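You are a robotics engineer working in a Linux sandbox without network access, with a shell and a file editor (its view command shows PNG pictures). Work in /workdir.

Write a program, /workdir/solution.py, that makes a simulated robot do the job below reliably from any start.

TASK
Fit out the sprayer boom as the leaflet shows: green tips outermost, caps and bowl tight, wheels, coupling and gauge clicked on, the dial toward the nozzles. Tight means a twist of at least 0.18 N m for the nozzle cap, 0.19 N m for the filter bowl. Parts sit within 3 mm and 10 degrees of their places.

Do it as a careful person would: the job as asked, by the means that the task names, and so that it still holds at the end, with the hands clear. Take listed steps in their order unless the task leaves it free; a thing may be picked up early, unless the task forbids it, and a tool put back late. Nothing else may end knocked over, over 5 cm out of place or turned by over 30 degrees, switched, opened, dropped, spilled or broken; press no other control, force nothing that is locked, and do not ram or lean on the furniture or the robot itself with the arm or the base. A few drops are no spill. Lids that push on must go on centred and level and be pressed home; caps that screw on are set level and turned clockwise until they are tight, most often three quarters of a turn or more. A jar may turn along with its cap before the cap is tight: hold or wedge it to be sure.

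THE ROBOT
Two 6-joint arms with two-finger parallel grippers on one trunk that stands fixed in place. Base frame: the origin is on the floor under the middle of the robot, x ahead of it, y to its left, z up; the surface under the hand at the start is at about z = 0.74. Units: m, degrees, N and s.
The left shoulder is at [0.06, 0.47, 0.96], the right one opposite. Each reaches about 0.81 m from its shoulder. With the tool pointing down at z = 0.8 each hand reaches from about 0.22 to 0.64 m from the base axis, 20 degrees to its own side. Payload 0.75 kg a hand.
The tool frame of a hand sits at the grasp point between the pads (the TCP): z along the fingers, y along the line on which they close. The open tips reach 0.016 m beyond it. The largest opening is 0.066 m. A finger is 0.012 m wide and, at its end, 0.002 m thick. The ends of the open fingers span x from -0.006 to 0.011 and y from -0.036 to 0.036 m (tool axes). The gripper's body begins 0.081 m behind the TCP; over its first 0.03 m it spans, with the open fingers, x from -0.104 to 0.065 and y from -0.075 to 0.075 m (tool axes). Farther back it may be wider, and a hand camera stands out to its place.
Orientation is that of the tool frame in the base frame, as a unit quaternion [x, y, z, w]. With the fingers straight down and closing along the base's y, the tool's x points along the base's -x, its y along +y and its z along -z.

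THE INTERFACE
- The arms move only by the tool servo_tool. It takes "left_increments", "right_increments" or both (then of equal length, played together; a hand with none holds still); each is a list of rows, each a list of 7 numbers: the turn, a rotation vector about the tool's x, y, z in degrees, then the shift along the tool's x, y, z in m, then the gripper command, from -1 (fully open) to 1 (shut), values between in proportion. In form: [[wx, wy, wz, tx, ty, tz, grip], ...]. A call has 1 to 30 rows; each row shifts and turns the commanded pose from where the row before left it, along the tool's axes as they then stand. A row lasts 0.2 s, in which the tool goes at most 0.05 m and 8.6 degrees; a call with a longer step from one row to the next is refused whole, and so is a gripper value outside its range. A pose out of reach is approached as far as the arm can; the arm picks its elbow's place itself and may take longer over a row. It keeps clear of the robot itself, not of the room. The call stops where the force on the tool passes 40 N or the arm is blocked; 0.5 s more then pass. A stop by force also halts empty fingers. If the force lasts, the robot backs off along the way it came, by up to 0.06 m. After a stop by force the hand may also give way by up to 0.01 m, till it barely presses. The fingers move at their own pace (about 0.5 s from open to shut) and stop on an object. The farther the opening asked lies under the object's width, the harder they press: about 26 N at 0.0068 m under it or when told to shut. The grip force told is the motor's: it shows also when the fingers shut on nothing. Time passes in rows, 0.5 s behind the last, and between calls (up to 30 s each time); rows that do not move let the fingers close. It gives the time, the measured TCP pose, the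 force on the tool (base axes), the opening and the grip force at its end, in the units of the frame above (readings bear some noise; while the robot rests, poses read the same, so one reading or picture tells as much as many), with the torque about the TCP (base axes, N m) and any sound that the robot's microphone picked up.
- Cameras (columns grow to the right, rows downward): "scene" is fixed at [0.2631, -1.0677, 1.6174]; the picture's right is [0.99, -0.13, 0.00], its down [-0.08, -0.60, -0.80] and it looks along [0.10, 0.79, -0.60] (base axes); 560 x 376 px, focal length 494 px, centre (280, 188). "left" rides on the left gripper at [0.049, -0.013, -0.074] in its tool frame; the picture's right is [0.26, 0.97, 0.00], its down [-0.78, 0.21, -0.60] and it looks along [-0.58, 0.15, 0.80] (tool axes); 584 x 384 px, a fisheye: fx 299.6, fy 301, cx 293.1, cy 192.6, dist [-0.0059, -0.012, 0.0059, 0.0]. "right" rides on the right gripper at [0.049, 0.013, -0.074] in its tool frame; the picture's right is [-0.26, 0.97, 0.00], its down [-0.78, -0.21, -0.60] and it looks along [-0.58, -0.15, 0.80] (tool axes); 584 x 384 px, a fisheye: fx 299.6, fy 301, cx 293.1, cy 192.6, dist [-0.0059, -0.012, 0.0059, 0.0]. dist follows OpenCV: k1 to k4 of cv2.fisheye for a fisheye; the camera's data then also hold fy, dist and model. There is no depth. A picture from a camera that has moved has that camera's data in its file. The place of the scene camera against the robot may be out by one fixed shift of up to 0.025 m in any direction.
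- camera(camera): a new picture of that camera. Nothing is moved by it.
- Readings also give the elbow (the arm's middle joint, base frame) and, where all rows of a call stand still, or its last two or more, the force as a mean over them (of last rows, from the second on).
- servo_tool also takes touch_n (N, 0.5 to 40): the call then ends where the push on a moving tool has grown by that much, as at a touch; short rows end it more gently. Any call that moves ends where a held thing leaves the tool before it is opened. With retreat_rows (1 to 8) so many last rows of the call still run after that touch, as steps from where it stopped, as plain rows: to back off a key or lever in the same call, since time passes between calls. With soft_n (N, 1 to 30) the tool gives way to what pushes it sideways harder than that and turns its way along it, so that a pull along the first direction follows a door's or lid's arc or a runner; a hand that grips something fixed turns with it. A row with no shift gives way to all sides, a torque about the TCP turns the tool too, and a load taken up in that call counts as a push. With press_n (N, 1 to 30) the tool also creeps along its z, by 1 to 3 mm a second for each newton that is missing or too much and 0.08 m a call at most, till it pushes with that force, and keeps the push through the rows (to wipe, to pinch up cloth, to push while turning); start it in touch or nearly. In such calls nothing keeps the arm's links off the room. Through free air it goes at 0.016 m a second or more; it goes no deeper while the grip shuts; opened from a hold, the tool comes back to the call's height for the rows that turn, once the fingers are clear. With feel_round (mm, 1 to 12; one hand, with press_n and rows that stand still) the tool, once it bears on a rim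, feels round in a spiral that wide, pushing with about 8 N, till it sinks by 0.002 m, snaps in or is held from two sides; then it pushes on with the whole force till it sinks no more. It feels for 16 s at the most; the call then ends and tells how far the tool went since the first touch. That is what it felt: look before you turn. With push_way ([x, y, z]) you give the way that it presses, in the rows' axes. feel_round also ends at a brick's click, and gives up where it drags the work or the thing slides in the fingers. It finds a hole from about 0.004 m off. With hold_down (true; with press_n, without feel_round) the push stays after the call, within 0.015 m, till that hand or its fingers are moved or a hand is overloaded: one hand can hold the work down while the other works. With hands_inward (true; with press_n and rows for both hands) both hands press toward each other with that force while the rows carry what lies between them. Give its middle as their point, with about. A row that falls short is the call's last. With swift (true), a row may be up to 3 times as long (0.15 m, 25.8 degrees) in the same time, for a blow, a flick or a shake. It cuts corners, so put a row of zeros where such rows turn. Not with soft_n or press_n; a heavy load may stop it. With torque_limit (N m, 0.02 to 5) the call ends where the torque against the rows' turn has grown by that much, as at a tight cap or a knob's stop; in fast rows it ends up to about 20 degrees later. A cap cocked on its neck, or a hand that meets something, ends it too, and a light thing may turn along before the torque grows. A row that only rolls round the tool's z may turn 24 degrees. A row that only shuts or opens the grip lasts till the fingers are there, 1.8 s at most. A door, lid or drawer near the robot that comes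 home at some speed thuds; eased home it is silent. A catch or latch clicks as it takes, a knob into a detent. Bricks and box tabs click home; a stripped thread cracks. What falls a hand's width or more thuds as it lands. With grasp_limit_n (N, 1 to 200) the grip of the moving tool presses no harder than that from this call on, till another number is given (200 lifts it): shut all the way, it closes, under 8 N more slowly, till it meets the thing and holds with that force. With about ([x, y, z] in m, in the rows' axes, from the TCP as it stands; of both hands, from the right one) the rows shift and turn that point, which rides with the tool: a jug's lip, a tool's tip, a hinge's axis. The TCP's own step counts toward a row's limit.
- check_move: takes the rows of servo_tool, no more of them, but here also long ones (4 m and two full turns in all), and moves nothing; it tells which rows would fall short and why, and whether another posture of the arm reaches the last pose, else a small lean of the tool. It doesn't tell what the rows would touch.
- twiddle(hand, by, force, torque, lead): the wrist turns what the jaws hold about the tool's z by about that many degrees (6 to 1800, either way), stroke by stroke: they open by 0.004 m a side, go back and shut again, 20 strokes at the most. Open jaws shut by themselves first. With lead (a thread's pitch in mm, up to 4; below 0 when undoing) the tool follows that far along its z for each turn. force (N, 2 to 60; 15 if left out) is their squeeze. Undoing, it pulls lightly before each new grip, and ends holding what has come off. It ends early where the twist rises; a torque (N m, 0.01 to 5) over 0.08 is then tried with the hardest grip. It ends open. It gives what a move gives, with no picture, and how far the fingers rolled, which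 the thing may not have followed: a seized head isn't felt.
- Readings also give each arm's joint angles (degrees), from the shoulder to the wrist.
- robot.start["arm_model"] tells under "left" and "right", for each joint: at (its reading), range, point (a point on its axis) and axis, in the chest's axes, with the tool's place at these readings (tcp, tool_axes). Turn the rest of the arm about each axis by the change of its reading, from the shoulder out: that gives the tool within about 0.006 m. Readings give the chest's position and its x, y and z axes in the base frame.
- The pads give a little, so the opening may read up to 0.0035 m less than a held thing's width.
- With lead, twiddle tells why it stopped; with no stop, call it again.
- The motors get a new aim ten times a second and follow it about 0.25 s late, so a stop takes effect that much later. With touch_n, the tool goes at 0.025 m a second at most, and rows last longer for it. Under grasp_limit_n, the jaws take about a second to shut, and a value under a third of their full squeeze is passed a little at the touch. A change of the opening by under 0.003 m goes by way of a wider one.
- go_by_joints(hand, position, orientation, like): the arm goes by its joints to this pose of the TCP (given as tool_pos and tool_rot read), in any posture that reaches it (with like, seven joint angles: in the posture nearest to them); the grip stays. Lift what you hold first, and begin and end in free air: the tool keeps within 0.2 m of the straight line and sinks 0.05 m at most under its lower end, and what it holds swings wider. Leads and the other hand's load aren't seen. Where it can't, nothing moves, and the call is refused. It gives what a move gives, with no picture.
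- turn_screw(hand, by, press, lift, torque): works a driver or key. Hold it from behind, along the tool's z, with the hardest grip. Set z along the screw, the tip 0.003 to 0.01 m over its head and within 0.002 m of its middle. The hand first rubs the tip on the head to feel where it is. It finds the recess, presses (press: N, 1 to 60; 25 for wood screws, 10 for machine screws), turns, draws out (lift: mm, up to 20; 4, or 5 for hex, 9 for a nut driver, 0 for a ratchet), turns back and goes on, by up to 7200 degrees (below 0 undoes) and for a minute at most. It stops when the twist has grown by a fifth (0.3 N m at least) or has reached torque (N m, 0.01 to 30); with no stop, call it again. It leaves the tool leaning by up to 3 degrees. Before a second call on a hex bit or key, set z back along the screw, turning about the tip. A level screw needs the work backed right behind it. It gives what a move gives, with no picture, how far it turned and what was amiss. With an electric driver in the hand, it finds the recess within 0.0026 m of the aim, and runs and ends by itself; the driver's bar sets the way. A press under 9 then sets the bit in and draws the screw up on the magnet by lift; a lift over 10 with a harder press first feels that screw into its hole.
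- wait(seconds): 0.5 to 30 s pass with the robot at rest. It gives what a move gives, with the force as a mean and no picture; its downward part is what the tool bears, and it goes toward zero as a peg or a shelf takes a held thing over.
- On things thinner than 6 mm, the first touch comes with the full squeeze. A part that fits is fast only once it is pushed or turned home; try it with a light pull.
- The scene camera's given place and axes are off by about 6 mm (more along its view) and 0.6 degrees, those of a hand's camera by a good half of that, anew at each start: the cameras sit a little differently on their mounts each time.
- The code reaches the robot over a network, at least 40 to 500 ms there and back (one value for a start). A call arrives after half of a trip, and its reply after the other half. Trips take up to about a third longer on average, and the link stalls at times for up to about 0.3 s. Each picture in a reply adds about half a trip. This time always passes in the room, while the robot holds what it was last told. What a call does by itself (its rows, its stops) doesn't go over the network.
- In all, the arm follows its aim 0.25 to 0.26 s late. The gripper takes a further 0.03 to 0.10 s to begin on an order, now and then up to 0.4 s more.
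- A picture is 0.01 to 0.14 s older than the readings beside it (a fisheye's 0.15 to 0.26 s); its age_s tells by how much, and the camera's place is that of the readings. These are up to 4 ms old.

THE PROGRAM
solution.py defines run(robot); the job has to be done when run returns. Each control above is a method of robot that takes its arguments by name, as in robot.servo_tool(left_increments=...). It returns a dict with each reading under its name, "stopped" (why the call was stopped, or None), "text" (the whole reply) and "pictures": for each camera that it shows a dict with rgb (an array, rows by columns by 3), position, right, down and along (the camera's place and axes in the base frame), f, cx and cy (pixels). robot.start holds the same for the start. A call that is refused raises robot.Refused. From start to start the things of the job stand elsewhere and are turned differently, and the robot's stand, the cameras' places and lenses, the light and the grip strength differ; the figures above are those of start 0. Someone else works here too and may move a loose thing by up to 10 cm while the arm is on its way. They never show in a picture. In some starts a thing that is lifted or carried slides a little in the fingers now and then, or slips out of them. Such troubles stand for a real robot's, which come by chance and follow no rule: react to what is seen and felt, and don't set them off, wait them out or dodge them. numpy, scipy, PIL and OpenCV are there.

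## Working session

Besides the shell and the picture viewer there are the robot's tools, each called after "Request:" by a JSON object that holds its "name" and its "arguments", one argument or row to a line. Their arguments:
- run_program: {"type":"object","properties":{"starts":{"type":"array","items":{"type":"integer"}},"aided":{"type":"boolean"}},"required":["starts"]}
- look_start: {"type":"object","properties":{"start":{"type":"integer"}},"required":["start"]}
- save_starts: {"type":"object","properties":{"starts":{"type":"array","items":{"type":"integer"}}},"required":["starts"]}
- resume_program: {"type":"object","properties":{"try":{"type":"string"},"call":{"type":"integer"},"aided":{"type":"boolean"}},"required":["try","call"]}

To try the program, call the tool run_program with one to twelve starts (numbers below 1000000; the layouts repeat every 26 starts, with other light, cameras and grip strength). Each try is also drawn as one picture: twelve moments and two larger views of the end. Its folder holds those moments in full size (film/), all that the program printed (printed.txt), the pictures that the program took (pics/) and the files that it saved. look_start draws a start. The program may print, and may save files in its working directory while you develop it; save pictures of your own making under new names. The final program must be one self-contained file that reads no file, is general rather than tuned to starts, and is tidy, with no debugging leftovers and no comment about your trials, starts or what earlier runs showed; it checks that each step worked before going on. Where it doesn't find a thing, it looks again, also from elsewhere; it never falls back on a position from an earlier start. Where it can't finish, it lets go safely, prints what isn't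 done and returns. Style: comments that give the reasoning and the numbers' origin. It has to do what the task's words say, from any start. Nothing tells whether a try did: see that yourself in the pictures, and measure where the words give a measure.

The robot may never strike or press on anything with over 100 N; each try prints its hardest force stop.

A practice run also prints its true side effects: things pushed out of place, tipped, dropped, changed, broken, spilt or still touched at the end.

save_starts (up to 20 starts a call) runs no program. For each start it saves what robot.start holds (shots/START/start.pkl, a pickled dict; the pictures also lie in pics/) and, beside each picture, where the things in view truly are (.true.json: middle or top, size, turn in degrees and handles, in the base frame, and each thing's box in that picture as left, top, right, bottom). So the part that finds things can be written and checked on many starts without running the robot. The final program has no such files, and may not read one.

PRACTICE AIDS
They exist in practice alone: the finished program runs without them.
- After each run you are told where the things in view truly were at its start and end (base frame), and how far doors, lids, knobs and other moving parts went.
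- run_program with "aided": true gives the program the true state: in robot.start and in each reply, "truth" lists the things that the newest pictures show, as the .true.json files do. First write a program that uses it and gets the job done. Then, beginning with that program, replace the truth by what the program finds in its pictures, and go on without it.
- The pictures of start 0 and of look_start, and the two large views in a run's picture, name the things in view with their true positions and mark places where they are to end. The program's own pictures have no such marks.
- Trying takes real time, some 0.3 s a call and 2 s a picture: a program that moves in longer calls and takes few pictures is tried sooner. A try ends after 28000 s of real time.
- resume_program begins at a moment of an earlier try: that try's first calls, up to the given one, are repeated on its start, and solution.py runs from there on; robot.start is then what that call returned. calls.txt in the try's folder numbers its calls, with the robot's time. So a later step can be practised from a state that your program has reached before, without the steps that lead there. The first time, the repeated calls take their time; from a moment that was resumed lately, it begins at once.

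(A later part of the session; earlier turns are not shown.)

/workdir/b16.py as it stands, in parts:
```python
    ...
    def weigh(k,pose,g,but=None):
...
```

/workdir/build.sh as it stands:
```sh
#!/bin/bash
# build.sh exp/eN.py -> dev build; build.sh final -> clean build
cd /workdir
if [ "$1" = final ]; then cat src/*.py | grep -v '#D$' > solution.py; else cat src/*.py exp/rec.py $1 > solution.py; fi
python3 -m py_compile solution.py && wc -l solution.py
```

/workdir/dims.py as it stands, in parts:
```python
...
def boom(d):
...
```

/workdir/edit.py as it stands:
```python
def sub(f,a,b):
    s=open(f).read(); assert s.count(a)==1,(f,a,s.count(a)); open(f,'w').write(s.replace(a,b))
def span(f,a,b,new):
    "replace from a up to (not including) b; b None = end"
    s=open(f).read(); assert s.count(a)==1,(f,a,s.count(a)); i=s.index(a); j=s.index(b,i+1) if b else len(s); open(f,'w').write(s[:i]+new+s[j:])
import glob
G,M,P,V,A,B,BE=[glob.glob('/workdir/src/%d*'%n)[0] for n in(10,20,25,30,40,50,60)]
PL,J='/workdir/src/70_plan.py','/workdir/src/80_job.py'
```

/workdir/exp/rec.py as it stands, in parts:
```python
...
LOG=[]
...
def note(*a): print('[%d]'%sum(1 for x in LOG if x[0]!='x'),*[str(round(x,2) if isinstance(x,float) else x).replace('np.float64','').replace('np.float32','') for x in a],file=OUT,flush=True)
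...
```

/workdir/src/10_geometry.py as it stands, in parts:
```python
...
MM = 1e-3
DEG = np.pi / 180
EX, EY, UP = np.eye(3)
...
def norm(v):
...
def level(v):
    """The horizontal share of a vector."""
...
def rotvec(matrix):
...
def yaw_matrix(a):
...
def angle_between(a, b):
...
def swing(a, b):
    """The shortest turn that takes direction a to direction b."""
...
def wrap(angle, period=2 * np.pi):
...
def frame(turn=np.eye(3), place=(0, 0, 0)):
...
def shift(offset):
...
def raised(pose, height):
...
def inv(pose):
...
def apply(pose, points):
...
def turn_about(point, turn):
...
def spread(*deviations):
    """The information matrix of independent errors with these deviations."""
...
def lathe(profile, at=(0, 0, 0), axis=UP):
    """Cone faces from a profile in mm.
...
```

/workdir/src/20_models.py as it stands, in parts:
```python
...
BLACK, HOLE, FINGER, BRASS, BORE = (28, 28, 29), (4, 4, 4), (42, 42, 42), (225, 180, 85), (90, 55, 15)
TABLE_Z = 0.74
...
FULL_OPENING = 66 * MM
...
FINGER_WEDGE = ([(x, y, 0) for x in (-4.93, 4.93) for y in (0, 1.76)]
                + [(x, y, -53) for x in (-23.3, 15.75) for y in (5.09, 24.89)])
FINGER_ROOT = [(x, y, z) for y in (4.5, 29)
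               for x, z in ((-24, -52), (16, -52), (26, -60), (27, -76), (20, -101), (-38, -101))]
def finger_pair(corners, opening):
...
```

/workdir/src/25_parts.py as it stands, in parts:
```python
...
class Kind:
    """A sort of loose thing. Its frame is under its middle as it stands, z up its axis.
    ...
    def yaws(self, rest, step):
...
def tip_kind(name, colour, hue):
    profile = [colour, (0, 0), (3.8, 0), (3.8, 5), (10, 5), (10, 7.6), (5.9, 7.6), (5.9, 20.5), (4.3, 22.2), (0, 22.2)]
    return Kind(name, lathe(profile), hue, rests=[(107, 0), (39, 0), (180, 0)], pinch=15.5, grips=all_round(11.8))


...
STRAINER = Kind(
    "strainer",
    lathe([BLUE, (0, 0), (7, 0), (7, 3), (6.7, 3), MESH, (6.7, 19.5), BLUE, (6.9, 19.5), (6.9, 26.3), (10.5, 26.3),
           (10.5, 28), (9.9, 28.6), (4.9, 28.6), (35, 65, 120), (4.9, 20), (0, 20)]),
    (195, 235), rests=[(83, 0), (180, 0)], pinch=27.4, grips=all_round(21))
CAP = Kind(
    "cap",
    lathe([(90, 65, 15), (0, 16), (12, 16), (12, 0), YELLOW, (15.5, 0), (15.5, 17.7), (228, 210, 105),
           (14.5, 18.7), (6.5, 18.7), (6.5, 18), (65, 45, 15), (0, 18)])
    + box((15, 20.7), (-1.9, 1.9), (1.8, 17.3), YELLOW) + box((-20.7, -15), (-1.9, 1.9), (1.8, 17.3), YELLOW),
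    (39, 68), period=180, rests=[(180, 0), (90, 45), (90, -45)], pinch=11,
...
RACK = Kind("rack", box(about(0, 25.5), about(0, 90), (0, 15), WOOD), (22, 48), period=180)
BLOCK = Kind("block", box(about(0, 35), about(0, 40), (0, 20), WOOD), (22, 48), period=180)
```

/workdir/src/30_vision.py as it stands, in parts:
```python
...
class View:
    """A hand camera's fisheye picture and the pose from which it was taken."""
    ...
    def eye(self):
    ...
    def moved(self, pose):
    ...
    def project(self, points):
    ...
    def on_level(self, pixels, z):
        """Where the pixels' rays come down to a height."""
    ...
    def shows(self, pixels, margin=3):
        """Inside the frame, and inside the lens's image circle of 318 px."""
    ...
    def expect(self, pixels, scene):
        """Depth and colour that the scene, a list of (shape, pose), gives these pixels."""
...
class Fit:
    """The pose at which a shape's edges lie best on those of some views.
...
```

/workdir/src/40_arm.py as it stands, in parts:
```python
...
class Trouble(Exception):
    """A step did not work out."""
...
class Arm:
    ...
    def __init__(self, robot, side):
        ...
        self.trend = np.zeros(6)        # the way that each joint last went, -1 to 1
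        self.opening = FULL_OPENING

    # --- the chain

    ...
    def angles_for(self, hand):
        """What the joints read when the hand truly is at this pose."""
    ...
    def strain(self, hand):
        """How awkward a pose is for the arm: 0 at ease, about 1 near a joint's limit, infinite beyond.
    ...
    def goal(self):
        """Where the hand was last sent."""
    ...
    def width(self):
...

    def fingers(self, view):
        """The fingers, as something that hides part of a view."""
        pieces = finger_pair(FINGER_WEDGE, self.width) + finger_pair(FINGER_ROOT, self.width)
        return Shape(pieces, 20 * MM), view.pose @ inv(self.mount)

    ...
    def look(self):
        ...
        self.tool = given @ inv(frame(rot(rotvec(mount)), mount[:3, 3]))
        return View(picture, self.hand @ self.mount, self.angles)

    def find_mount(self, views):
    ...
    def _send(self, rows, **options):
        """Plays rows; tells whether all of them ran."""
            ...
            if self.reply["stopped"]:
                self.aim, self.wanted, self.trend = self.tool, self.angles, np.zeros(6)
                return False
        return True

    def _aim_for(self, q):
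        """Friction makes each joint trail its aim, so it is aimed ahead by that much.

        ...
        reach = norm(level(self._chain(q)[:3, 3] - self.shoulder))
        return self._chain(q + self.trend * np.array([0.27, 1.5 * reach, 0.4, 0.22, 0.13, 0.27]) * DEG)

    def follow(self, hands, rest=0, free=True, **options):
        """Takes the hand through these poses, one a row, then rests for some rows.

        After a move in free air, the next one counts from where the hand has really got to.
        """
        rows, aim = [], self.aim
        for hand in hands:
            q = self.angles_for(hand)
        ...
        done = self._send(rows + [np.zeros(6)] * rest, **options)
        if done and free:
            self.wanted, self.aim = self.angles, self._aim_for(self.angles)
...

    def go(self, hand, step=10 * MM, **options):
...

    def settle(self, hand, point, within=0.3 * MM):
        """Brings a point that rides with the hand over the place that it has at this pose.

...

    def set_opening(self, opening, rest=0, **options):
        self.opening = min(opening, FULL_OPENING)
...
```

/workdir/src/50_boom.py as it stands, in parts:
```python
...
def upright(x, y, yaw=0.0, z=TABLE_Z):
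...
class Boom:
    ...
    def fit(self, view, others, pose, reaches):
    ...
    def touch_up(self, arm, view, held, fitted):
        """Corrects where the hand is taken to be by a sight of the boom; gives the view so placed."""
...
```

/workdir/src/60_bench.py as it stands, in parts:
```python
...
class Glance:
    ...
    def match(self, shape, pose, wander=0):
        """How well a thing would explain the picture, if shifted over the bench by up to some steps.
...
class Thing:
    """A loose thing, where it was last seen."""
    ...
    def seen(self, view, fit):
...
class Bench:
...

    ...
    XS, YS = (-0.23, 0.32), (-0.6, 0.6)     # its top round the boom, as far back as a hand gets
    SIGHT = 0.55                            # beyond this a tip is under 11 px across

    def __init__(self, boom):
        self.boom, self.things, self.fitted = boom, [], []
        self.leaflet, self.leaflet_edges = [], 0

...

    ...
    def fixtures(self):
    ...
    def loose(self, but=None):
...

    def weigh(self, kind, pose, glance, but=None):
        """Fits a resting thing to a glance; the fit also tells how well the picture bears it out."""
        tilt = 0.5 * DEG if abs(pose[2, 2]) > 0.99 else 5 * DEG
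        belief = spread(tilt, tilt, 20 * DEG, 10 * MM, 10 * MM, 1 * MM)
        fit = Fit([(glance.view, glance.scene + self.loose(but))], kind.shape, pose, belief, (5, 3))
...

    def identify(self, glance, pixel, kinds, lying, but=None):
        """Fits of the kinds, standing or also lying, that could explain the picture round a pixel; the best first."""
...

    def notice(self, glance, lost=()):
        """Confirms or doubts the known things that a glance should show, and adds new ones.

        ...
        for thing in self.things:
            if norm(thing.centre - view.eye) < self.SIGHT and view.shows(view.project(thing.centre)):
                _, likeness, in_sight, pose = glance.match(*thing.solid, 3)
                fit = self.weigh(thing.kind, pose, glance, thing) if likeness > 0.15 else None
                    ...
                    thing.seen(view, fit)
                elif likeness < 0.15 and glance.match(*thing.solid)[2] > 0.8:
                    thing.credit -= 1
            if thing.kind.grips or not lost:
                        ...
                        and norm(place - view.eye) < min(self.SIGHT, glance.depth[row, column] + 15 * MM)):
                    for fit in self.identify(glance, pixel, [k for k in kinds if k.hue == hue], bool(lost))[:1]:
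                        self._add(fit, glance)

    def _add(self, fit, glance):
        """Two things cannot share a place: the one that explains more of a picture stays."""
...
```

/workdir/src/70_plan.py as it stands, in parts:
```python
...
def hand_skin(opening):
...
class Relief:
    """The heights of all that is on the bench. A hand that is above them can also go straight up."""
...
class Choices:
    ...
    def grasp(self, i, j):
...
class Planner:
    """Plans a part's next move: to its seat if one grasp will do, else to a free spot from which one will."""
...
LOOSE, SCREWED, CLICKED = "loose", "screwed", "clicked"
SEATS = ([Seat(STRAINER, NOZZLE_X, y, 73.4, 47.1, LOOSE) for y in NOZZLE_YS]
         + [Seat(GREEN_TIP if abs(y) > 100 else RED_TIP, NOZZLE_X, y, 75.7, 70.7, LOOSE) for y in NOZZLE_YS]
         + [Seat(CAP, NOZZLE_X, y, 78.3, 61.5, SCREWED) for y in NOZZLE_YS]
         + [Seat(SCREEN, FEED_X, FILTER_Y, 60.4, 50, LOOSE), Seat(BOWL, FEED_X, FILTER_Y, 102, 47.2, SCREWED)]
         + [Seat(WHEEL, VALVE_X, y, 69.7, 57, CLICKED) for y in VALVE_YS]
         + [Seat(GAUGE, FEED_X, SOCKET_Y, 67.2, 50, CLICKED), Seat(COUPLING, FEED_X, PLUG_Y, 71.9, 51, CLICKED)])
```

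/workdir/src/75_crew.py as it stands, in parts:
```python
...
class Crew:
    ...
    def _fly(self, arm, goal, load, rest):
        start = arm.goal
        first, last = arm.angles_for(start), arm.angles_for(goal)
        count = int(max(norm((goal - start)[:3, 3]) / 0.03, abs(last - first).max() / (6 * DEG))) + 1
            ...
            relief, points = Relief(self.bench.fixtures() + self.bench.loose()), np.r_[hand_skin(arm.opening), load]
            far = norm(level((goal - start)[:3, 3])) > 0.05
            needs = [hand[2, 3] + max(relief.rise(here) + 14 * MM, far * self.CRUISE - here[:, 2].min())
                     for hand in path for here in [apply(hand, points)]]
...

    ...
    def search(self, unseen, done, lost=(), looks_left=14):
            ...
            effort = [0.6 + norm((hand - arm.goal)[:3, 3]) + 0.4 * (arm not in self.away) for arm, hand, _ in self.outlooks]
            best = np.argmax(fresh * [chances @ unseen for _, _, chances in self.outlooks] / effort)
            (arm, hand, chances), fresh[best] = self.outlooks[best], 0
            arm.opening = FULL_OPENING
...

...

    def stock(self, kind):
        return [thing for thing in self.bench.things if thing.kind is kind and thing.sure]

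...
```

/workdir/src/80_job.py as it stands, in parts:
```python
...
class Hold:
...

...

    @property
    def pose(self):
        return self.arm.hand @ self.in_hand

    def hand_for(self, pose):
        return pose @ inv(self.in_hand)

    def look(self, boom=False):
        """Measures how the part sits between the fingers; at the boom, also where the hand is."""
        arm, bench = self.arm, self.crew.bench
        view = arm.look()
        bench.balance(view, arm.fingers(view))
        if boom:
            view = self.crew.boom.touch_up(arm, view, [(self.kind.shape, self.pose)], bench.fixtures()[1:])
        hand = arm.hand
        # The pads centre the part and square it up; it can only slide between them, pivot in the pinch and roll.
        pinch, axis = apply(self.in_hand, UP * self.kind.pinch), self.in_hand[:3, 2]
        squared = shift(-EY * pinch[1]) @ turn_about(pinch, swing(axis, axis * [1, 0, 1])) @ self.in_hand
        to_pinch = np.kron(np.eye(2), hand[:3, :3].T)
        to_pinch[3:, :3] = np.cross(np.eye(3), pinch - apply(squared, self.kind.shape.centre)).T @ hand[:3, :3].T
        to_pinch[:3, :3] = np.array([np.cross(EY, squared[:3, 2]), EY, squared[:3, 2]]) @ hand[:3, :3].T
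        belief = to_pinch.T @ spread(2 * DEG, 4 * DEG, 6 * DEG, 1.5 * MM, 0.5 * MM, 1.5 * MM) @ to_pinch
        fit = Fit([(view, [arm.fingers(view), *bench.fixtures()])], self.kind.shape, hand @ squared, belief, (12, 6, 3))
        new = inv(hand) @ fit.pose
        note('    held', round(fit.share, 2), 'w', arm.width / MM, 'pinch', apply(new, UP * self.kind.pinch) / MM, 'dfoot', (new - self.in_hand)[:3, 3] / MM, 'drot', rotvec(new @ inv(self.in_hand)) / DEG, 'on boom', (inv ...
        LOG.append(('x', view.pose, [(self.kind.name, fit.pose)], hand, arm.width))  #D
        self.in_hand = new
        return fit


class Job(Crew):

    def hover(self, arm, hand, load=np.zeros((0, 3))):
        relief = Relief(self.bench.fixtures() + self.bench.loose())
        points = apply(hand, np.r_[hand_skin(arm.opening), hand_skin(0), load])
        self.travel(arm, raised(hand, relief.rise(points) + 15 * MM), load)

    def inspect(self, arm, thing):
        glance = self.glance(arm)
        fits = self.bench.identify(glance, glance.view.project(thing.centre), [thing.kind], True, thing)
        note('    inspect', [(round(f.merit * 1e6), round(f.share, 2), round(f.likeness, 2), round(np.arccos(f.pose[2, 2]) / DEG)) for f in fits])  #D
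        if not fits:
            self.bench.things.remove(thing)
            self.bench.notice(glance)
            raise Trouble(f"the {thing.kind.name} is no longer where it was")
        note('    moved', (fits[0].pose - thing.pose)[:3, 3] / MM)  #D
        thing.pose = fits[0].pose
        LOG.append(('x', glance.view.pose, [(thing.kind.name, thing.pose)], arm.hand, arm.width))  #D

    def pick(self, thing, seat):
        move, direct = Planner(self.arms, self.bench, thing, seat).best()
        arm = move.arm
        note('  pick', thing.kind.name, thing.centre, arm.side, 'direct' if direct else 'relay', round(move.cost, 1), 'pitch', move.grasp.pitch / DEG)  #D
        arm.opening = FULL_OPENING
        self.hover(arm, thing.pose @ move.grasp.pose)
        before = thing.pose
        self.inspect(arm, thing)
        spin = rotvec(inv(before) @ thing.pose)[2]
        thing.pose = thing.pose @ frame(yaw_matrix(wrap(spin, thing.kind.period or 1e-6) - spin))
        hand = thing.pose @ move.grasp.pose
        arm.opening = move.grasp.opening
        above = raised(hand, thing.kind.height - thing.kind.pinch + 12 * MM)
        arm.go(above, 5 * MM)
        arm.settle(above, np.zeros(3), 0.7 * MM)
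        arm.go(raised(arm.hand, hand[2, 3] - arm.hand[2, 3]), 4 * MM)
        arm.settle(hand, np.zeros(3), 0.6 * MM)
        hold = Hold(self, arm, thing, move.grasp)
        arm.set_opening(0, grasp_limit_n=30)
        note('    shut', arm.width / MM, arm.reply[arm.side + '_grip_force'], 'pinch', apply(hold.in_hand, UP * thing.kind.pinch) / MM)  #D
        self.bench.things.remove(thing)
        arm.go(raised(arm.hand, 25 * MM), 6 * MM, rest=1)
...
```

```bash
cd /workdir && export OMP_NUM_THREADS=1 && echo "
C='/workdir/src/75_crew.py'" >> edit.py && python3 - <<'EOF'
from edit import *
sub(A,"np.array([0.27, 1.5 * reach, 0.4, 0.22, 0.13, 0.27])","np.array([0.3, 1.4 * reach, 0.32, 0.11, 0.12, 0.2])")
sub(A,"""        self.opening = FULL_OPENING

    # --- the chain""","""        self.doubt = 99                 # of how far the joints rest from their aims, in units of their scatter squared
        self.opening, self.view = FULL_OPENING, None

    # --- the chain""")
sub(A,"""        return View(picture, self.hand @ self.mount, self.angles)
""","""        self.view = View(picture, self.hand @ self.mount, self.angles)
        return self.view
""")
sub(A,"""                self.aim, self.wanted, self.trend = self.tool, self.angles, np.zeros(6)
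""","""                self.aim, self.wanted, self.trend, self.doubt = self.tool, self.angles, np.zeros(6), 99
""")
sub(A,"""        After a move in free air, the next one counts from where the hand has really got to.
        \"\"\"
        rows, aim = [], self.aim
""","""        Where a move in free air ends shows how the arm sags there, and later moves allow for that.
        Every move also scatters by about 0.7 mm, so the misses of short ones are averaged.
        \"\"\"
        rows, aim, start = [], self.aim, self.wanted
""")
span(A,"        if done and free:","    def go(","""        if free:
            if not done or norm((self.hand - self.goal)[:3, 3]) > 30 * MM:
                raise Trouble(f"the {self.side} arm was stopped on its way")
            self.doubt += 0.25 + (abs(self.wanted - start).max() / (10 * DEG)) ** 2
            self.doubt /= self.doubt + 1
            self.wanted = self.wanted + self.doubt * (self.angles - self.wanted)
            self.aim = self._aim_for(self.wanted)
        return done

""")
span(A,"    def settle(","    def set_opening","""    def settle(self, hand, within):
        \"\"\"Goes to a pose, and again while the hand rests outside these bounds along its axes.\"\"\"
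        for _ in range(4):
            self.go(hand, 3 * MM)
            note('      settle', (inv(hand) @ self.hand)[:3, 3] / MM)  #D
            if (abs(inv(hand) @ self.hand)[:3, 3] < within).all():
                break

""")
sub(P,"""(5.9, 20.5), (4.3, 22.2), (0, 22.2)]
    return Kind(name, lathe(profile), hue, rests=[(107, 0), (39, 0), (180, 0)], pinch=15.5,""","""(5.9, 20.5), (4.3, 22.2),
               (1.1, 22.2), BLACK, (0, 22.2)]
    return Kind(name, lathe(profile), hue, rests=[(107, 0), (39, 0), (180, 0)], pinch=16.5,""")
span(BE,"    def identify(","    def notice(","""    def guesses(self, glance, pixel, kinds, lying):
        \"\"\"Area explained, kind and pose of the likeliest things, standing or also lying, round a pixel.\"\"\"
        found = []
        for kind in kinds:
            for rest, height in itertools.product(kind.rests if lying else kind.rests[:1], self.GROUNDS):
                ground = TABLE_Z + height
                place = glance.view.on_level(pixel, ground + apply(rest, kind.shape.centre)[2])
                under = [self.ground(place + step) for step in self.NEARBY] if kind.grips else [TABLE_Z]
                if np.isclose(ground, under).any():
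                    matches = [glance.match(kind.shape, upright(*place[:2], yaw, ground) @ rest, 4)
                               for yaw in kind.yaws(rest, 22 * DEG)]
                    found += [(area, kind, pose) for area, likeness, _, pose
                              in sorted(matches, key=lambda match: -match[0])[:2] if likeness > 0.15]
        found.sort(key=lambda guess: -guess[0])
        return [guess for guess in found[:8] if guess[0] > 0.6 * found[0][0]]

    def examine(self, thing, aslant, close):
        \"\"\"Tells from two glances how a thing rests, and places it by the close one.

        From one side alone, a lying part can have the outline of a standing one.
        \"\"\"
        verdicts = []
        for _, kind, pose in self.guesses(aslant, aslant.view.project(thing.centre), [thing.kind], True):
            first = self.weigh(kind, pose, aslant, thing)
            second = self.weigh(kind, close.match(kind.shape, first.pose, 5)[3], close, thing, 2 * MM)
            note('      guess', round(np.arccos(first.pose[2, 2]) / DEG), round((first.pose[2, 3] - TABLE_Z) / MM), [(round(f.area * 1e6), round(f.share, 2), round(f.likeness, 2)) for f in (first, second)], (second.pose - first.pose)[:3, 3] / MM, round(norm(rotvec(second.pose @ inv(first.pose))) / DEG))  #D
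            if (first.good or second.good) and second.share > 0.25 and second.likeness > 0.1:
                apart = norm(apply(first.pose, kind.shape.centre) - apply(second.pose, kind.shape.centre))
                bent = angle_between(first.pose[:3, 2], second.pose[:3, 2])
                verdicts.append(((first.area + second.area) * (1 - (apart / (25 * MM)) ** 2 - (bent / (45 * DEG)) ** 2), second))
        if not verdicts:
            self.things.remove(thing)
            raise Trouble(f"the {thing.kind.name} is no longer where it was")
        thing.doubt = np.inf
        thing.seen(close.view, max(verdicts, key=lambda verdict: verdict[0])[1])

""")
sub(BE,"""    def weigh(self, kind, pose, glance, but=None):""","""    def weigh(self, kind, pose, glance, but=None, height_doubt=1 * MM):""")
sub(BE,"10 * MM, 10 * MM, 1 * MM)","10 * MM, 10 * MM, height_doubt)")
sub(BE,"""    SIGHT = 0.55                            # beyond this a tip is under 11 px across
""","""    SIGHT = 0.55                            # beyond this a tip is under 11 px across
    GROUNDS = 0, 10 * MM, RACK.height, BLOCK.height
    NEARBY = np.array([EX, -EX, EY, -EY]) * 2 * MM
""")
sub(BE,"""                    for fit in self.identify(glance, pixel, [k for k in kinds if k.hue == hue], bool(lost))[:1]:
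                        self._add(fit, glance)
""","""                    guesses = self.guesses(glance, pixel, [kind for kind in kinds if kind.hue == hue], bool(lost))
                    fits = [fit for _, kind, pose in guesses for fit in [self.weigh(kind, pose, glance)] if fit.good]
                    if fits:
                        self._add(max(fits, key=lambda fit: fit.merit), glance)
""")
sub(BE,"""    def notice(self, glance, lost=()):""","""    def notice(self, glance, lost=(), but=None):""")
sub(BE,"""            if norm(thing.centre - view.eye) < self.SIGHT and view.shows(view.project(thing.centre)):
""","""            pixel, distance = view.project(thing.centre), norm(thing.centre - view.eye)
            if thing is not but and distance < self.SIGHT and view.shows(pixel):
""")
sub(BE,"""                elif likeness < 0.15 and glance.match(*thing.solid)[2] > 0.8:
""","""                elif (likeness < 0.15 and glance.match(*thing.solid)[2] > 0.8
                      and view.expect(pixel[None], self.loose(thing))[0][0] > distance):
""")
sub(C,"""        start = arm.goal
        first, last""","""        far = norm(level((goal - arm.goal)[:3, 3])) > 0.05
        if far:
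            arm.touch_up = np.eye(4)
        start = arm.goal
        first, last""")
sub(C,"""            far = norm(level((goal - start)[:3, 3])) > 0.05
""","")
sub(C,"""            best = np.argmax(fresh * [chances @ unseen for _, _, chances in self.outlooks] / effort)
""","""            wanted = unseen + sum(8 * (norm(level(self.spots - thing.centre)) < 20 * MM)
                                  for thing in self.bench.things if not thing.sure)
            best = np.argmax(fresh * [chances @ wanted for _, _, chances in self.outlooks] / effort)
""")
sub(C,"""    def stock(self, kind):""","""    def stand_back(self, arm, point, near):
        \"\"\"Takes the camera to where it sees a point aslant, and from another side than at a pose close by.\"\"\"
        arm.opening, solids, options = FULL_OPENING, self.bench.fixtures() + self.bench.loose(), []
        for heading in np.arange(0, 360, 20) * DEG:
            place = level(point - 0.09 * yaw_matrix(heading)[:, 0]) + UP * max(self.CRUISE + 12 * MM, point[2] + 45 * MM)
            hand = self.outlook(arm, place, heading)
            if hand is not None:
                view = arm.view.moved(hand @ arm.mount)
                pixels = view.project(point + 8 * MM * np.r_[np.eye(3), -np.eye(3)])
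                depths = view.expect(pixels, [arm.fingers(view, FULL_OPENING), *solids])[0]
                hidden = 1 - np.mean(view.shows(pixels, 20) & (depths > norm(point - view.eye) - 30 * MM))
                alike = max(0.0, 1 - angle_between(view.eye - point, apply(near, arm.mount[:3, 3]) - point) / (30 * DEG))
                way = abs(arm.angles_for(hand) - arm.angles_for(near)).max()
                options.append((arm.strain(hand) + 5 * hidden + 3 * alike + way, hand))
        relief = Relief(solids)
        for _, hand in sorted(options, key=lambda option: option[0]):
            rise = relief.rise(apply(hand, hand_skin(FULL_OPENING))) + 15 * MM
            if rise < 40 * MM:
                return self.travel(arm, raised(hand, max(0, rise)))
        raise Trouble(f"the {arm.side} camera gets no view")

    def stock(self, kind):""")
sub(A,"""    def fingers(self, view):
        \"\"\"The fingers, as something that hides part of a view.\"\"\"
        pieces = finger_pair(FINGER_WEDGE, self.width) + finger_pair(FINGER_ROOT, self.width)
""","""    def fingers(self, view, width=None):
        \"\"\"The fingers, as something that hides part of a view.\"\"\"
        pieces = finger_pair(FINGER_WEDGE, width or self.width) + finger_pair(FINGER_ROOT, width or self.width)
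""")
sub(PL,"y, 73.4, 47.1, LOOSE)","y, 74, 48, LOOSE)")
sub(PL,"y, 75.7, 70.7, LOOSE)","y, 77, 72, LOOSE)")
sub(PL,"y, 78.3, 61.5, SCREWED)","y, 79.5, 62.5, SCREWED)")
span(J,"class Job(Crew):",None,'''class Job(Crew):

    def hover(self, arm, hand):
        arm.opening = FULL_OPENING
        points = apply(hand, np.concatenate([hand_skin(share * FULL_OPENING) for share in (0, 0.5, 1)]))
        return raised(hand, Relief(self.bench.fixtures() + self.bench.loose()).rise(points) + 15 * MM)

    def inspect(self, arm, thing, hand):
        over = self.hover(arm, hand)
        self.stand_back(arm, thing.centre, over)
        aslant = self.glance(arm)
        self.bench.notice(aslant, but=thing)
        self.travel(arm, over)
        close = self.glance(arm)
        if thing not in self.bench.things:
            raise Trouble(f"the {thing.kind.name} has turned out to be something else")
        before = thing.pose
        self.bench.examine(thing, aslant, close)
        self.bench.notice(close, but=thing)
        spin = rotvec(inv(before) @ thing.pose)[2]
        thing.pose = thing.pose @ frame(yaw_matrix(wrap(spin, thing.kind.period or 1e-6) - spin))
        note('    moved', (thing.pose - before)[:3, 3] / MM, rotvec(thing.pose @ inv(before)) / DEG, true(thing.centre))  #D
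        keep(aslant.view, thing); keep(close.view, thing)  #D
        return norm((thing.pose - before)[:3, 3]) < 8 * MM and norm(rotvec(thing.pose @ inv(before))) < 12 * DEG

    def pick(self, thing, seat):
        for _ in range(3):
            move, direct = Planner(self.arms, self.bench, thing, seat).best()
            arm = move.arm
            note('  pick', thing.kind.name, thing.centre, arm.side, 'direct' if direct else 'relay', round(move.cost, 1), 'pitch', move.grasp.pitch / DEG)  #D
            if self.inspect(arm, thing, thing.pose @ move.grasp.pose):
                break
        else:
            raise Trouble(f"the pictures disagree on how the {thing.kind.name} rests")
        hand = thing.pose @ move.grasp.pose
        arm.opening = move.grasp.opening
        top = apply(thing.pose, thing.kind.shape.points)[:, 2].max()
        arm.settle(raised(hand, top - hand[2, 3] + 8 * MM), 2 * MM)
        arm.settle(hand, np.array([2, 1.2, 1.5]) * MM)
        hold = Hold(self, arm, thing, move.grasp)
        hold.grip()
        self.bench.things.remove(thing)
        arm.go(raised(arm.hand, 25 * MM), 6 * MM, rest=1)
        hold.look()
        return hold, move.end, direct

    def set_down(self, hold, pose):
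        arm = hold.arm
        self.travel(arm, raised(hold.hand_for(pose), 15 * MM), hold.points)
        hold.look()
        arm.settle(raised(hold.hand_for(pose), 4 * MM), 2 * MM)
        hold.push(pose, -1.5 * MM)
        hold.release()
        hold.thing.pose = pose
        self.bench.things.append(hold.thing)

    def insert(self, hold, seat, end):
        arm = hold.arm
        self.travel(arm, raised(hold.hand_for(end), seat.depth + 10 * MM + 15 * MM * (hold.kind is CAP)), hold.points)
        for _ in range(5):
            hold.look(True)
            for height in (6, 3):
                arm.go(hold.hand_for(raised(end, seat.depth + height * MM)), 2.5 * MM)
                hold.state('over', end)  #D
            inside = seat.depth - 3 * MM
            if hold.push(end, seat.depth - 5 * MM) < inside or hold.push(end, seat.depth - 6.5 * MM) < inside or hold.stir(end, seat.depth - 5 * MM) < inside:
                return
            arm.go(raised(arm.goal, 15 * MM), 3 * MM, rest=2)
        raise Trouble(f"the {seat.name} does not go in")
''')
sub(J,"""    def look(self, boom=False):""",'''    @property
    def points(self):
        return apply(self.in_hand, self.kind.shape.points)

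    def state(self, tag, end):  #D
        arm = self.arm  #D
        note('    ' + tag, 'foot', (self.pose - end)[:3, 3] / MM, 'goal', (arm.goal @ self.in_hand - end)[:3, 3] / MM, 'F', arm.reply[arm.side + '_contact_force'], 'Tz', arm.reply[arm.side + '_wrist_torque'][2], 'lag', (arm.wanted - arm.angles)[5] / DEG, rotvec(arm.goal @ inv(arm.hand))[2] / DEG, 'w', arm.width / MM)  #D

    def grip(self, force=30):
        self.arm.set_opening(0, grasp_limit_n=force)
        note('    shut', self.arm.width / MM, self.arm.reply[self.arm.side + '_grip_force'], 'pinch', apply(self.in_hand, UP * self.kind.pinch) / MM)  #D
        self.check()

    def check(self):
        """The pads give, so the opening reads up to 3.5 mm under the part's width."""
        if not -4.5 * MM < self.arm.width - self.grasp.width < 3 * MM:
            raise Trouble(f"the {self.kind.name} is not in the hand as it should be")

    def release(self, spare=0):
        arm = self.arm
        arm.go(arm.hand, free=False)
        arm.set_opening(self.grasp.opening + spare)
        arm.go(raised(arm.hand, 30 * MM), 6 * MM)

    def push(self, pose, height):
        """Sends the part to a height over a pose, and tells the height that it gets to."""
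        self.arm.go(self.hand_for(raised(pose, height)), 2 * MM, free=False)
        self.state('push', pose)  #D
        self.check()
        return (self.pose - pose)[2, 3]

    def stir(self, pose, height):
        """Slides a part that bears on a rim round in a widening spiral, until it drops in."""
        turns = np.arange(1, 25) * 45 * DEG
        hand = self.hand_for(raised(pose, height))
        self.arm.follow([shift(yaw_matrix(a)[:, 0] * (0.8 + 0.12 * a) * MM) @ hand for a in turns] + [hand], free=False)
        self.state('stir', pose)  #D
        return (self.pose - pose)[2, 3]

    def look(self, boom=False):''')
sub(J,"""        LOG.append(('x', view.pose, [(self.kind.name, fit.pose)], hand, arm.width))  #D
""","""        keep(view, Thing(self.kind, fit.pose)); note('      ', true(apply(fit.pose, self.kind.shape.centre)))  #D
""")
EOF
cat >> exp/rec.py <<'EOF'
def keep(view,thing): LOG.append(('x',view.pose,[(thing.kind.name,thing.pose)],view.angles))
def true(p):
    T=[e for e in LOG if e[0]=='camera'][-1][2].get('truth')
    if not T: return ''
    t=min(T,key=lambda t:norm(t['centre']-p))
    return 'TRUE %s z%s tilt %d yaw %d'%(np.round((t['centre']-p)/MM,1),np.round((np.array(t['foot_top_z'])-TABLE_Z)/MM),t['tilt'],t['yaw']) if norm(t['centre']-p)<.03 else 'TRUE none'
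EOF
cat > exp/e4.py <<'EOF'
def main(robot):
    job=Job(robot); job.survey(); note('surveyed',time.process_time(),job.boom.pose[:2,3])
    for i in (1,5,9,12,13,14,16,17):
      seat=SEATS[i]; note('SEAT',seat.name)
      for attempt in range(2):
        try:
            if not job.stock(seat.kind): job.search(np.ones(len(job.spots)),lambda:job.stock(seat.kind),[seat.kind],6)
            if not job.stock(seat.kind): break
            th=min(job.stock(seat.kind),key=lambda t:Planner(job.arms,job.bench,t,seat).direct.cost)
            for k in range(3):
                hold,end,direct=job.pick(th,seat); arm=hold.arm
                if direct: break
                job.set_down(hold,end)
            job.insert(hold,seat,end)
            h=(hold.pose-end)[2,3]
            while h>(4.5*MM if th.kind is STRAINER else 0.5*MM):
                was,h=h,hold.push(end,max(h-8*MM,-3*MM))
                if was-h<2*MM: break
            if seat.joint==CLICKED:
                for z in (10,15,20,25):
                    if 'click' in arm.reply['text']: break
                    hold.push(end,h-z*MM)
            arm._send([np.zeros(6)]); keep_=hold.in_hand; hold.look(True); here=hold.pose; hold.in_hand=keep_
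            if seat.joint==CLICKED:
                g=arm.hand; arm.go(raised(g,7*MM),3*MM,free=False); hold.state('pull',end); arm.go(g,3*MM,free=False)
            if seat.joint==SCREWED:
                c=end[:3,3]; tight=0; base=arm.goal
                for stroke in range(12):
                    for a in ((20,) if stroke==0 else (20,20,20)):
                        g=arm.goal; g=raised(g,arm.hand[2,3]-4*MM-g[2,3])
                        arm.follow([turn_about(c,yaw_matrix(-x*DEG))@g for x in np.arange(5,a+1,5)],free=False,grasp_limit_n=12); hold.state('turn',end)
                    hold.look(True); here=hold.pose
                    tight+=abs((arm.wanted-arm.angles)[5])>1*DEG
                    if tight>1: break
                    g=raised(arm.goal,arm.hand[2,3]-arm.goal[2,3]); arm.go(g,free=False); arm.set_opening(hold.grasp.opening+(12*MM if th.kind is CAP else 0))
                    arm.follow([turn_about(c,yaw_matrix(x*DEG))@raised(g,2*MM) for x in np.arange(0,61,7.5)]); g=turn_about(c,yaw_matrix(60*DEG))@g; arm.settle(g,1.3*MM)
                    hold.in_hand=inv(arm.hand)@here; arm.set_opening(0,grasp_limit_n=12); hold.state('regrip',end)
            hold.release(8*MM); job.stand_back(arm,apply(end,th.kind.shape.centre),arm.hand)
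            g=job.glance(arm); v=job.boom.touch_up(arm,g.view,[],job.bench.fixtures()[1:]+[(th.kind.shape,end)])
            f=Fit([(v,[arm.fingers(v),*job.bench.fixtures()])],th.kind.shape,frame(swing(here[:3,2],UP)@here[:3,:3],end[:3,3]),spread(DEG,DEG,9*DEG,.5*MM,.5*MM,4*MM),(12,6,3))
            th.pose=f.pose; note('    RESULT',f.share,(f.pose-end)[:3,3]/MM,rotvec(f.pose@inv(end))/DEG,true(th.centre)); keep(v,th)
            job.bench.fitted.append(th); break
        except Trouble as e:
            note('TROUBLE',e); arm=job.away[0]; arm.go(raised(arm.hand,.05),free=False)
            if arm.opening==0 and arm.width>4*MM: job.park(arm)
            arm.set_opening(1)
    job.park(arm)
EOF
./build.sh exp/e4.py
```

```text
1668 solution.py
```

Request:
{"name": "run_program", "arguments": {
  "starts": [8,2,25,3],
  "aided": true
}}

```text
start 8: the program ran to its end; ended at 1004 s after 562 calls; force stops 0; side effects: none; picture: runs/011_start8/film.png
truly, at the start (base frame, m): nozzle strainer middle [0.692, 0.309, 0.754], turned -150.0 degrees; green spray tip middle [0.62, 0.155, 0.751], turned 157.0 degrees; nozzle strainer middle [0.489, 0.223, 0.754], turned 1.0 degrees; red spray tip middle [0.481, 0.489, 0.751], turned -100.0 degrees; nozzle strainer middle [0.299, 0.099, 0.754], turned -72.0 degrees; red spray tip middle [0.632, 0.252, 0.751], turned 177.0 degrees; nozzle strainer middle [0.36, 0.25, 0.754], turned -130.0 degrees; green spray tip middle [0.311, 0.355, 0.751], turned 107.0 degrees; filter screen middle [0.518, -0.424, 0.766], turned 114.0 degrees; nozzle cap middle [0.652, 0.481, 0.749], turned 90.0 degrees; nozzle cap middle [0.309, 0.166, 0.749], turned -163.0 degrees; nozzle cap middle [0.612, 0.096, 0.749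], turned -32.0 degrees; nozzle cap middle [0.338, 0.034, 0.749], turned -68.0 degrees; filter bowl middle [0.475, -0.252, 0.77], turned 144.0 degrees; valve wheel middle [0.286, -0.189, 0.75], turned 70.0 degrees; valve wheel middle [0.637, -0.32, 0.75], turned -175.0 degrees
truly, at the end (base frame, m): nozzle strainer middle [0.692, 0.309, 0.754], turned -150.0 degrees; green spray tip middle [0.62, 0.155, 0.751], turned 157.0 degrees; nozzle strainer middle [0.299, 0.099, 0.754], turned -72.0 degrees; red spray tip middle [0.632, 0.252, 0.751], turned 177.0 degrees; nozzle strainer middle [0.36, 0.25, 0.754], turned -130.0 degrees; green spray tip middle [0.311, 0.355, 0.751], turned 107.0 degrees; nozzle cap middle [0.652, 0.481, 0.749], turned 90.0 degrees; nozzle cap middle [0.612, 0.096, 0.749], turned -32.0 degrees; nozzle cap middle [0.338, 0.034, 0.749], turned -68.0 degrees; filter bowl middle [0.519, 0.062, 0.821], turned -73.0 degrees; valve wheel middle [0.316, 0.563, 0.75], turned 63.0 degrees; valve wheel middle [0.637, -0.32, 0.75], turned -175.0 degrees; pressure gauge middle [0.519, -0.012, 0.83], turned -90.0 degrees; hose coupling middle [0.519, 0.186, 0.815], turned -42.0 degrees; tip block middle [0.45, 0.345, 0.747], turned -90.0 degrees; strainer block middle [0.535, 0.345, 0.748], turned -90.0 degrees

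start 2: the program ran to its end; ended at 936 s after 528 calls; force stops 0; side effects: boom wheel on the floor; picture: runs/011_start2/film.png
truly, at the start (base frame, m): nozzle strainer middle [0.314, 0.146, 0.754], turned -139.0 degrees; green spray tip middle [0.402, 0.034, 0.761], turned -51.0 degrees; nozzle strainer middle [0.414, 0.536, 0.754], turned -22.0 degrees; red spray tip middle [0.281, 0.421, 0.751], turned 166.0 degrees; nozzle strainer middle [0.729, 0.316, 0.754], turned -96.0 degrees; red spray tip middle [0.369, 0.47, 0.751], turned 87.0 degrees; nozzle strainer middle [0.657, 0.142, 0.754], turned -173.0 degrees; green spray tip middle [0.366, 0.276, 0.751], turned 64.0 degrees; filter screen middle [0.314, -0.033, 0.766], turned -17.0 degrees; nozzle cap middle [0.38, 0.337, 0.749], turned -142.0 degrees; nozzle cap middle [0.312, 0.059, 0.749], turned 60.0 degrees; nozzle cap middle [0.478, 0.488, 0.749], turned 27.0 degrees; nozzle cap middle [0.308, 0.292, 0.749], turned -8.0 degrees; filter bowl middle [0.354, -0.265, 0.77], turned 26.0 degrees; valve wheel middle [0.657, -0.068, 0.75], turned 2.0 degrees; valve wheel middle [0.479, -0.218, 0.75], turned -119.0 degrees
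truly, at the end (base frame, m): nozzle strainer middle [0.314, 0.146, 0.754], turned -139.0 degrees; green spray tip middle [0.402, 0.034, 0.761], turned -51.0 degrees; red spray tip middle [0.281, 0.421, 0.751], turned 166.0 degrees; nozzle strainer middle [0.729, 0.316, 0.754], turned -96.0 degrees; nozzle strainer middle [0.657, 0.142, 0.754], turned -173.0 degrees; green spray tip middle [0.366, 0.276, 0.751], turned 64.0 degrees; nozzle cap middle [0.38, 0.337, 0.749], turned -142.0 degrees; nozzle cap middle [0.435, 0.07, 0.813], turned 80.0 degrees; nozzle cap middle [0.478, 0.488, 0.749], turned 27.0 degrees; nozzle cap middle [0.308, 0.292, 0.749], turned -8.0 degrees; filter bowl middle [0.519, 0.062, 0.821], turned 38.0 degrees; valve wheel middle [0.657, -0.068, 0.75], turned 2.0 degrees; pressure gauge middle [0.519, -0.012, 0.83], turned -90.0 degrees; hose coupling middle [0.519, 0.185, 0.815], turned -43.0 degrees; tip block middle [0.45, 0.345, 0.747], turned -90.0 degrees; strainer block middle [0.535, 0.345, 0.748], turned -90.0 degrees

start 25: the program ran to its end; ended at 731 s after 284 calls; force stops 0; side effects: none; picture: runs/011_start25/film.png
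truly, at the start (base frame, m): nozzle strainer middle [0.611, 0.2, 0.754], turned 38.0 degrees; green spray tip middle [0.553, 0.208, 0.751], turned -159.0 degrees; nozzle strainer middle [0.525, 0.076, 0.754], turned 50.0 degrees; red spray tip middle [0.547, 0.294, 0.751], turned -81.0 degrees; nozzle strainer middle [0.452, 0.308, 0.754], turned -96.0 degrees; red spray tip middle [0.437, 0.045, 0.761], turned 170.0 degrees; nozzle strainer middle [0.547, 0.156, 0.754], turned -25.0 degrees; filter screen middle [0.382, -0.342, 0.766], turned -73.0 degrees; nozzle cap middle [0.269, 0.32, 0.749], turned -99.0 degrees; nozzle cap middle [0.561, 0.358, 0.749], turned -153.0 degrees; nozzle cap middle [0.312, 0.059, 0.749], turned 137.0 degrees; nozzle cap middle [0.334, 0.5, 0.749], turned -130.0 degrees; filter bowl middle [0.424, -0.187, 0.77], turned -3.0 degrees; valve wheel middle [0.314, -0.012, 0.75], turned 119.0 degrees; valve wheel middle [0.287, -0.167, 0.75], turned 145.0 degrees; pressure gauge middle [0.592, -0.248, 0.778], turned -106.0 degrees
truly, at the end (base frame, m): nozzle strainer middle [0.611, 0.2, 0.754], turned 38.0 degrees; green spray tip middle [0.553, 0.208, 0.751], turned -159.0 degrees; nozzle strainer middle [0.525, 0.076, 0.754], turned 50.0 degrees; red spray tip middle [0.437, 0.045, 0.761], turned 170.0 degrees; nozzle strainer middle [0.547, 0.156, 0.754], turned -25.0 degrees; green spray tip middle [0.437, 0.088, 0.761], turned -23.0 degrees; filter screen middle [0.469, 0.112, 0.814], turned -79.0 degrees; nozzle cap middle [0.269, 0.32, 0.749], turned -99.0 degrees; nozzle cap middle [0.561, 0.358, 0.749], turned -153.0 degrees; nozzle cap middle [0.385, 0.12, 0.813], turned -169.0 degrees; nozzle cap middle [0.334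, 0.5, 0.749], turned -130.0 degrees; filter bowl middle [0.241, -0.005, 0.77], turned -17.0 degrees; valve wheel middle [0.314, -0.012, 0.75], turned 119.0 degrees; valve wheel middle [0.287, -0.167, 0.75], turned 145.0 degrees; pressure gauge middle [0.592, -0.248, 0.778], turned -106.0 degrees; hose coupling middle [0.556, -0.164, 0.763], turned -79.0 degrees
File "solution.py", line 1313, in park
    self._fly(arm, frame(facing(0), (0.28, 1.2 * arm.shoulder[1], 1.0)), np.zeros((0, 3)), 0)
    ~~~~~~~~~^^^^^^^^^^^^^^^^^^^^^^^^^^^^^^^^^^^^^^^^^^^^^^^^^^^^^^^^^^^^^^^^^^^^^^^^^^^^^^^^
  File "solution.py", line 1332, in _fly
    if not arm.follow(path, rest):
           ~~~~~~~~~~^^^^^^^^^^^^
  File "solution.py", line 735, in follow
    raise Trouble(f"the {self.side} arm was stopped on its way")
<run_path>.Trouble: the left arm was stopped on its way

start 3: the program ran to its end; ended at 848 s after 470 calls; force stops 0; side effects: boom wheel on the floor; boom coupling on the floor; picture: runs/011_start3/film.png
truly, at the start (base frame, m): nozzle strainer middle [0.29, -0.057, 0.754], turned 45.0 degrees; green spray tip middle [0.402, -0.02, 0.761], turned 106.0 degrees; nozzle strainer middle [0.618, 0.086, 0.754], turned 8.0 degrees; red spray tip middle [0.652, -0.136, 0.751], turned -75.0 degrees; nozzle strainer middle [0.345, 0.114, 0.754], turned 107.0 degrees; red spray tip middle [0.398, 0.245, 0.751], turned 80.0 degrees; nozzle strainer middle [0.372, -0.11, 0.754], turned -74.0 degrees; green spray tip middle [0.282, 0.176, 0.751], turned 18.0 degrees; filter screen middle [0.603, -0.388, 0.766], turned -69.0 degrees; nozzle cap middle [0.362, 0.325, 0.749], turned -60.0 degrees; nozzle cap middle [0.303, -0.114, 0.749], turned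 63.0 degrees; nozzle cap middle [0.62, 0.014, 0.749], turned 139.0 degrees; nozzle cap middle [0.593, -0.119, 0.749], turned 27.0 degrees; filter bowl middle [0.454, -0.631, 0.77], turned 6.0 degrees; valve wheel middle [0.43, -0.53, 0.75], turned -61.0 degrees; valve wheel middle [0.374, -0.241, 0.75], turned 66.0 degrees
truly, at the end (base frame, m): nozzle strainer middle [0.435, -0.13, 0.802], turned 89.0 degrees; green spray tip middle [0.402, -0.02, 0.761], turned 106.0 degrees; nozzle strainer middle [0.618, 0.086, 0.754], turned 8.0 degrees; red spray tip middle [0.435, -0.13, 0.823], turned -113.0 degrees; nozzle strainer middle [0.345, 0.114, 0.754], turned 107.0 degrees; red spray tip middle [0.398, 0.245, 0.751], turned 80.0 degrees; nozzle strainer middle [0.372, -0.11, 0.754], turned -74.0 degrees; green spray tip middle [0.282, 0.176, 0.751], turned 18.0 degrees; nozzle cap middle [0.362, 0.325, 0.749], turned -60.0 degrees; nozzle cap middle [0.435, -0.13, 0.813], turned -106.0 degrees; nozzle cap middle [0.62, 0.014, 0.749], turned 139.0 degrees; nozzle cap middle [0.593, -0.119, 0.749], turned 27.0 degrees; valve wheel middle [0.478, -0.08, 0.81], turned 97.0 degrees; pressure gauge middle [0.519, -0.212, 0.83], turned -89.0 degrees; hose coupling middle [0.431, -0.171, 0.014], turned -34.0 degrees; gauge block middle [0.535, -0.54, 0.75], turned -90.0 degrees
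```

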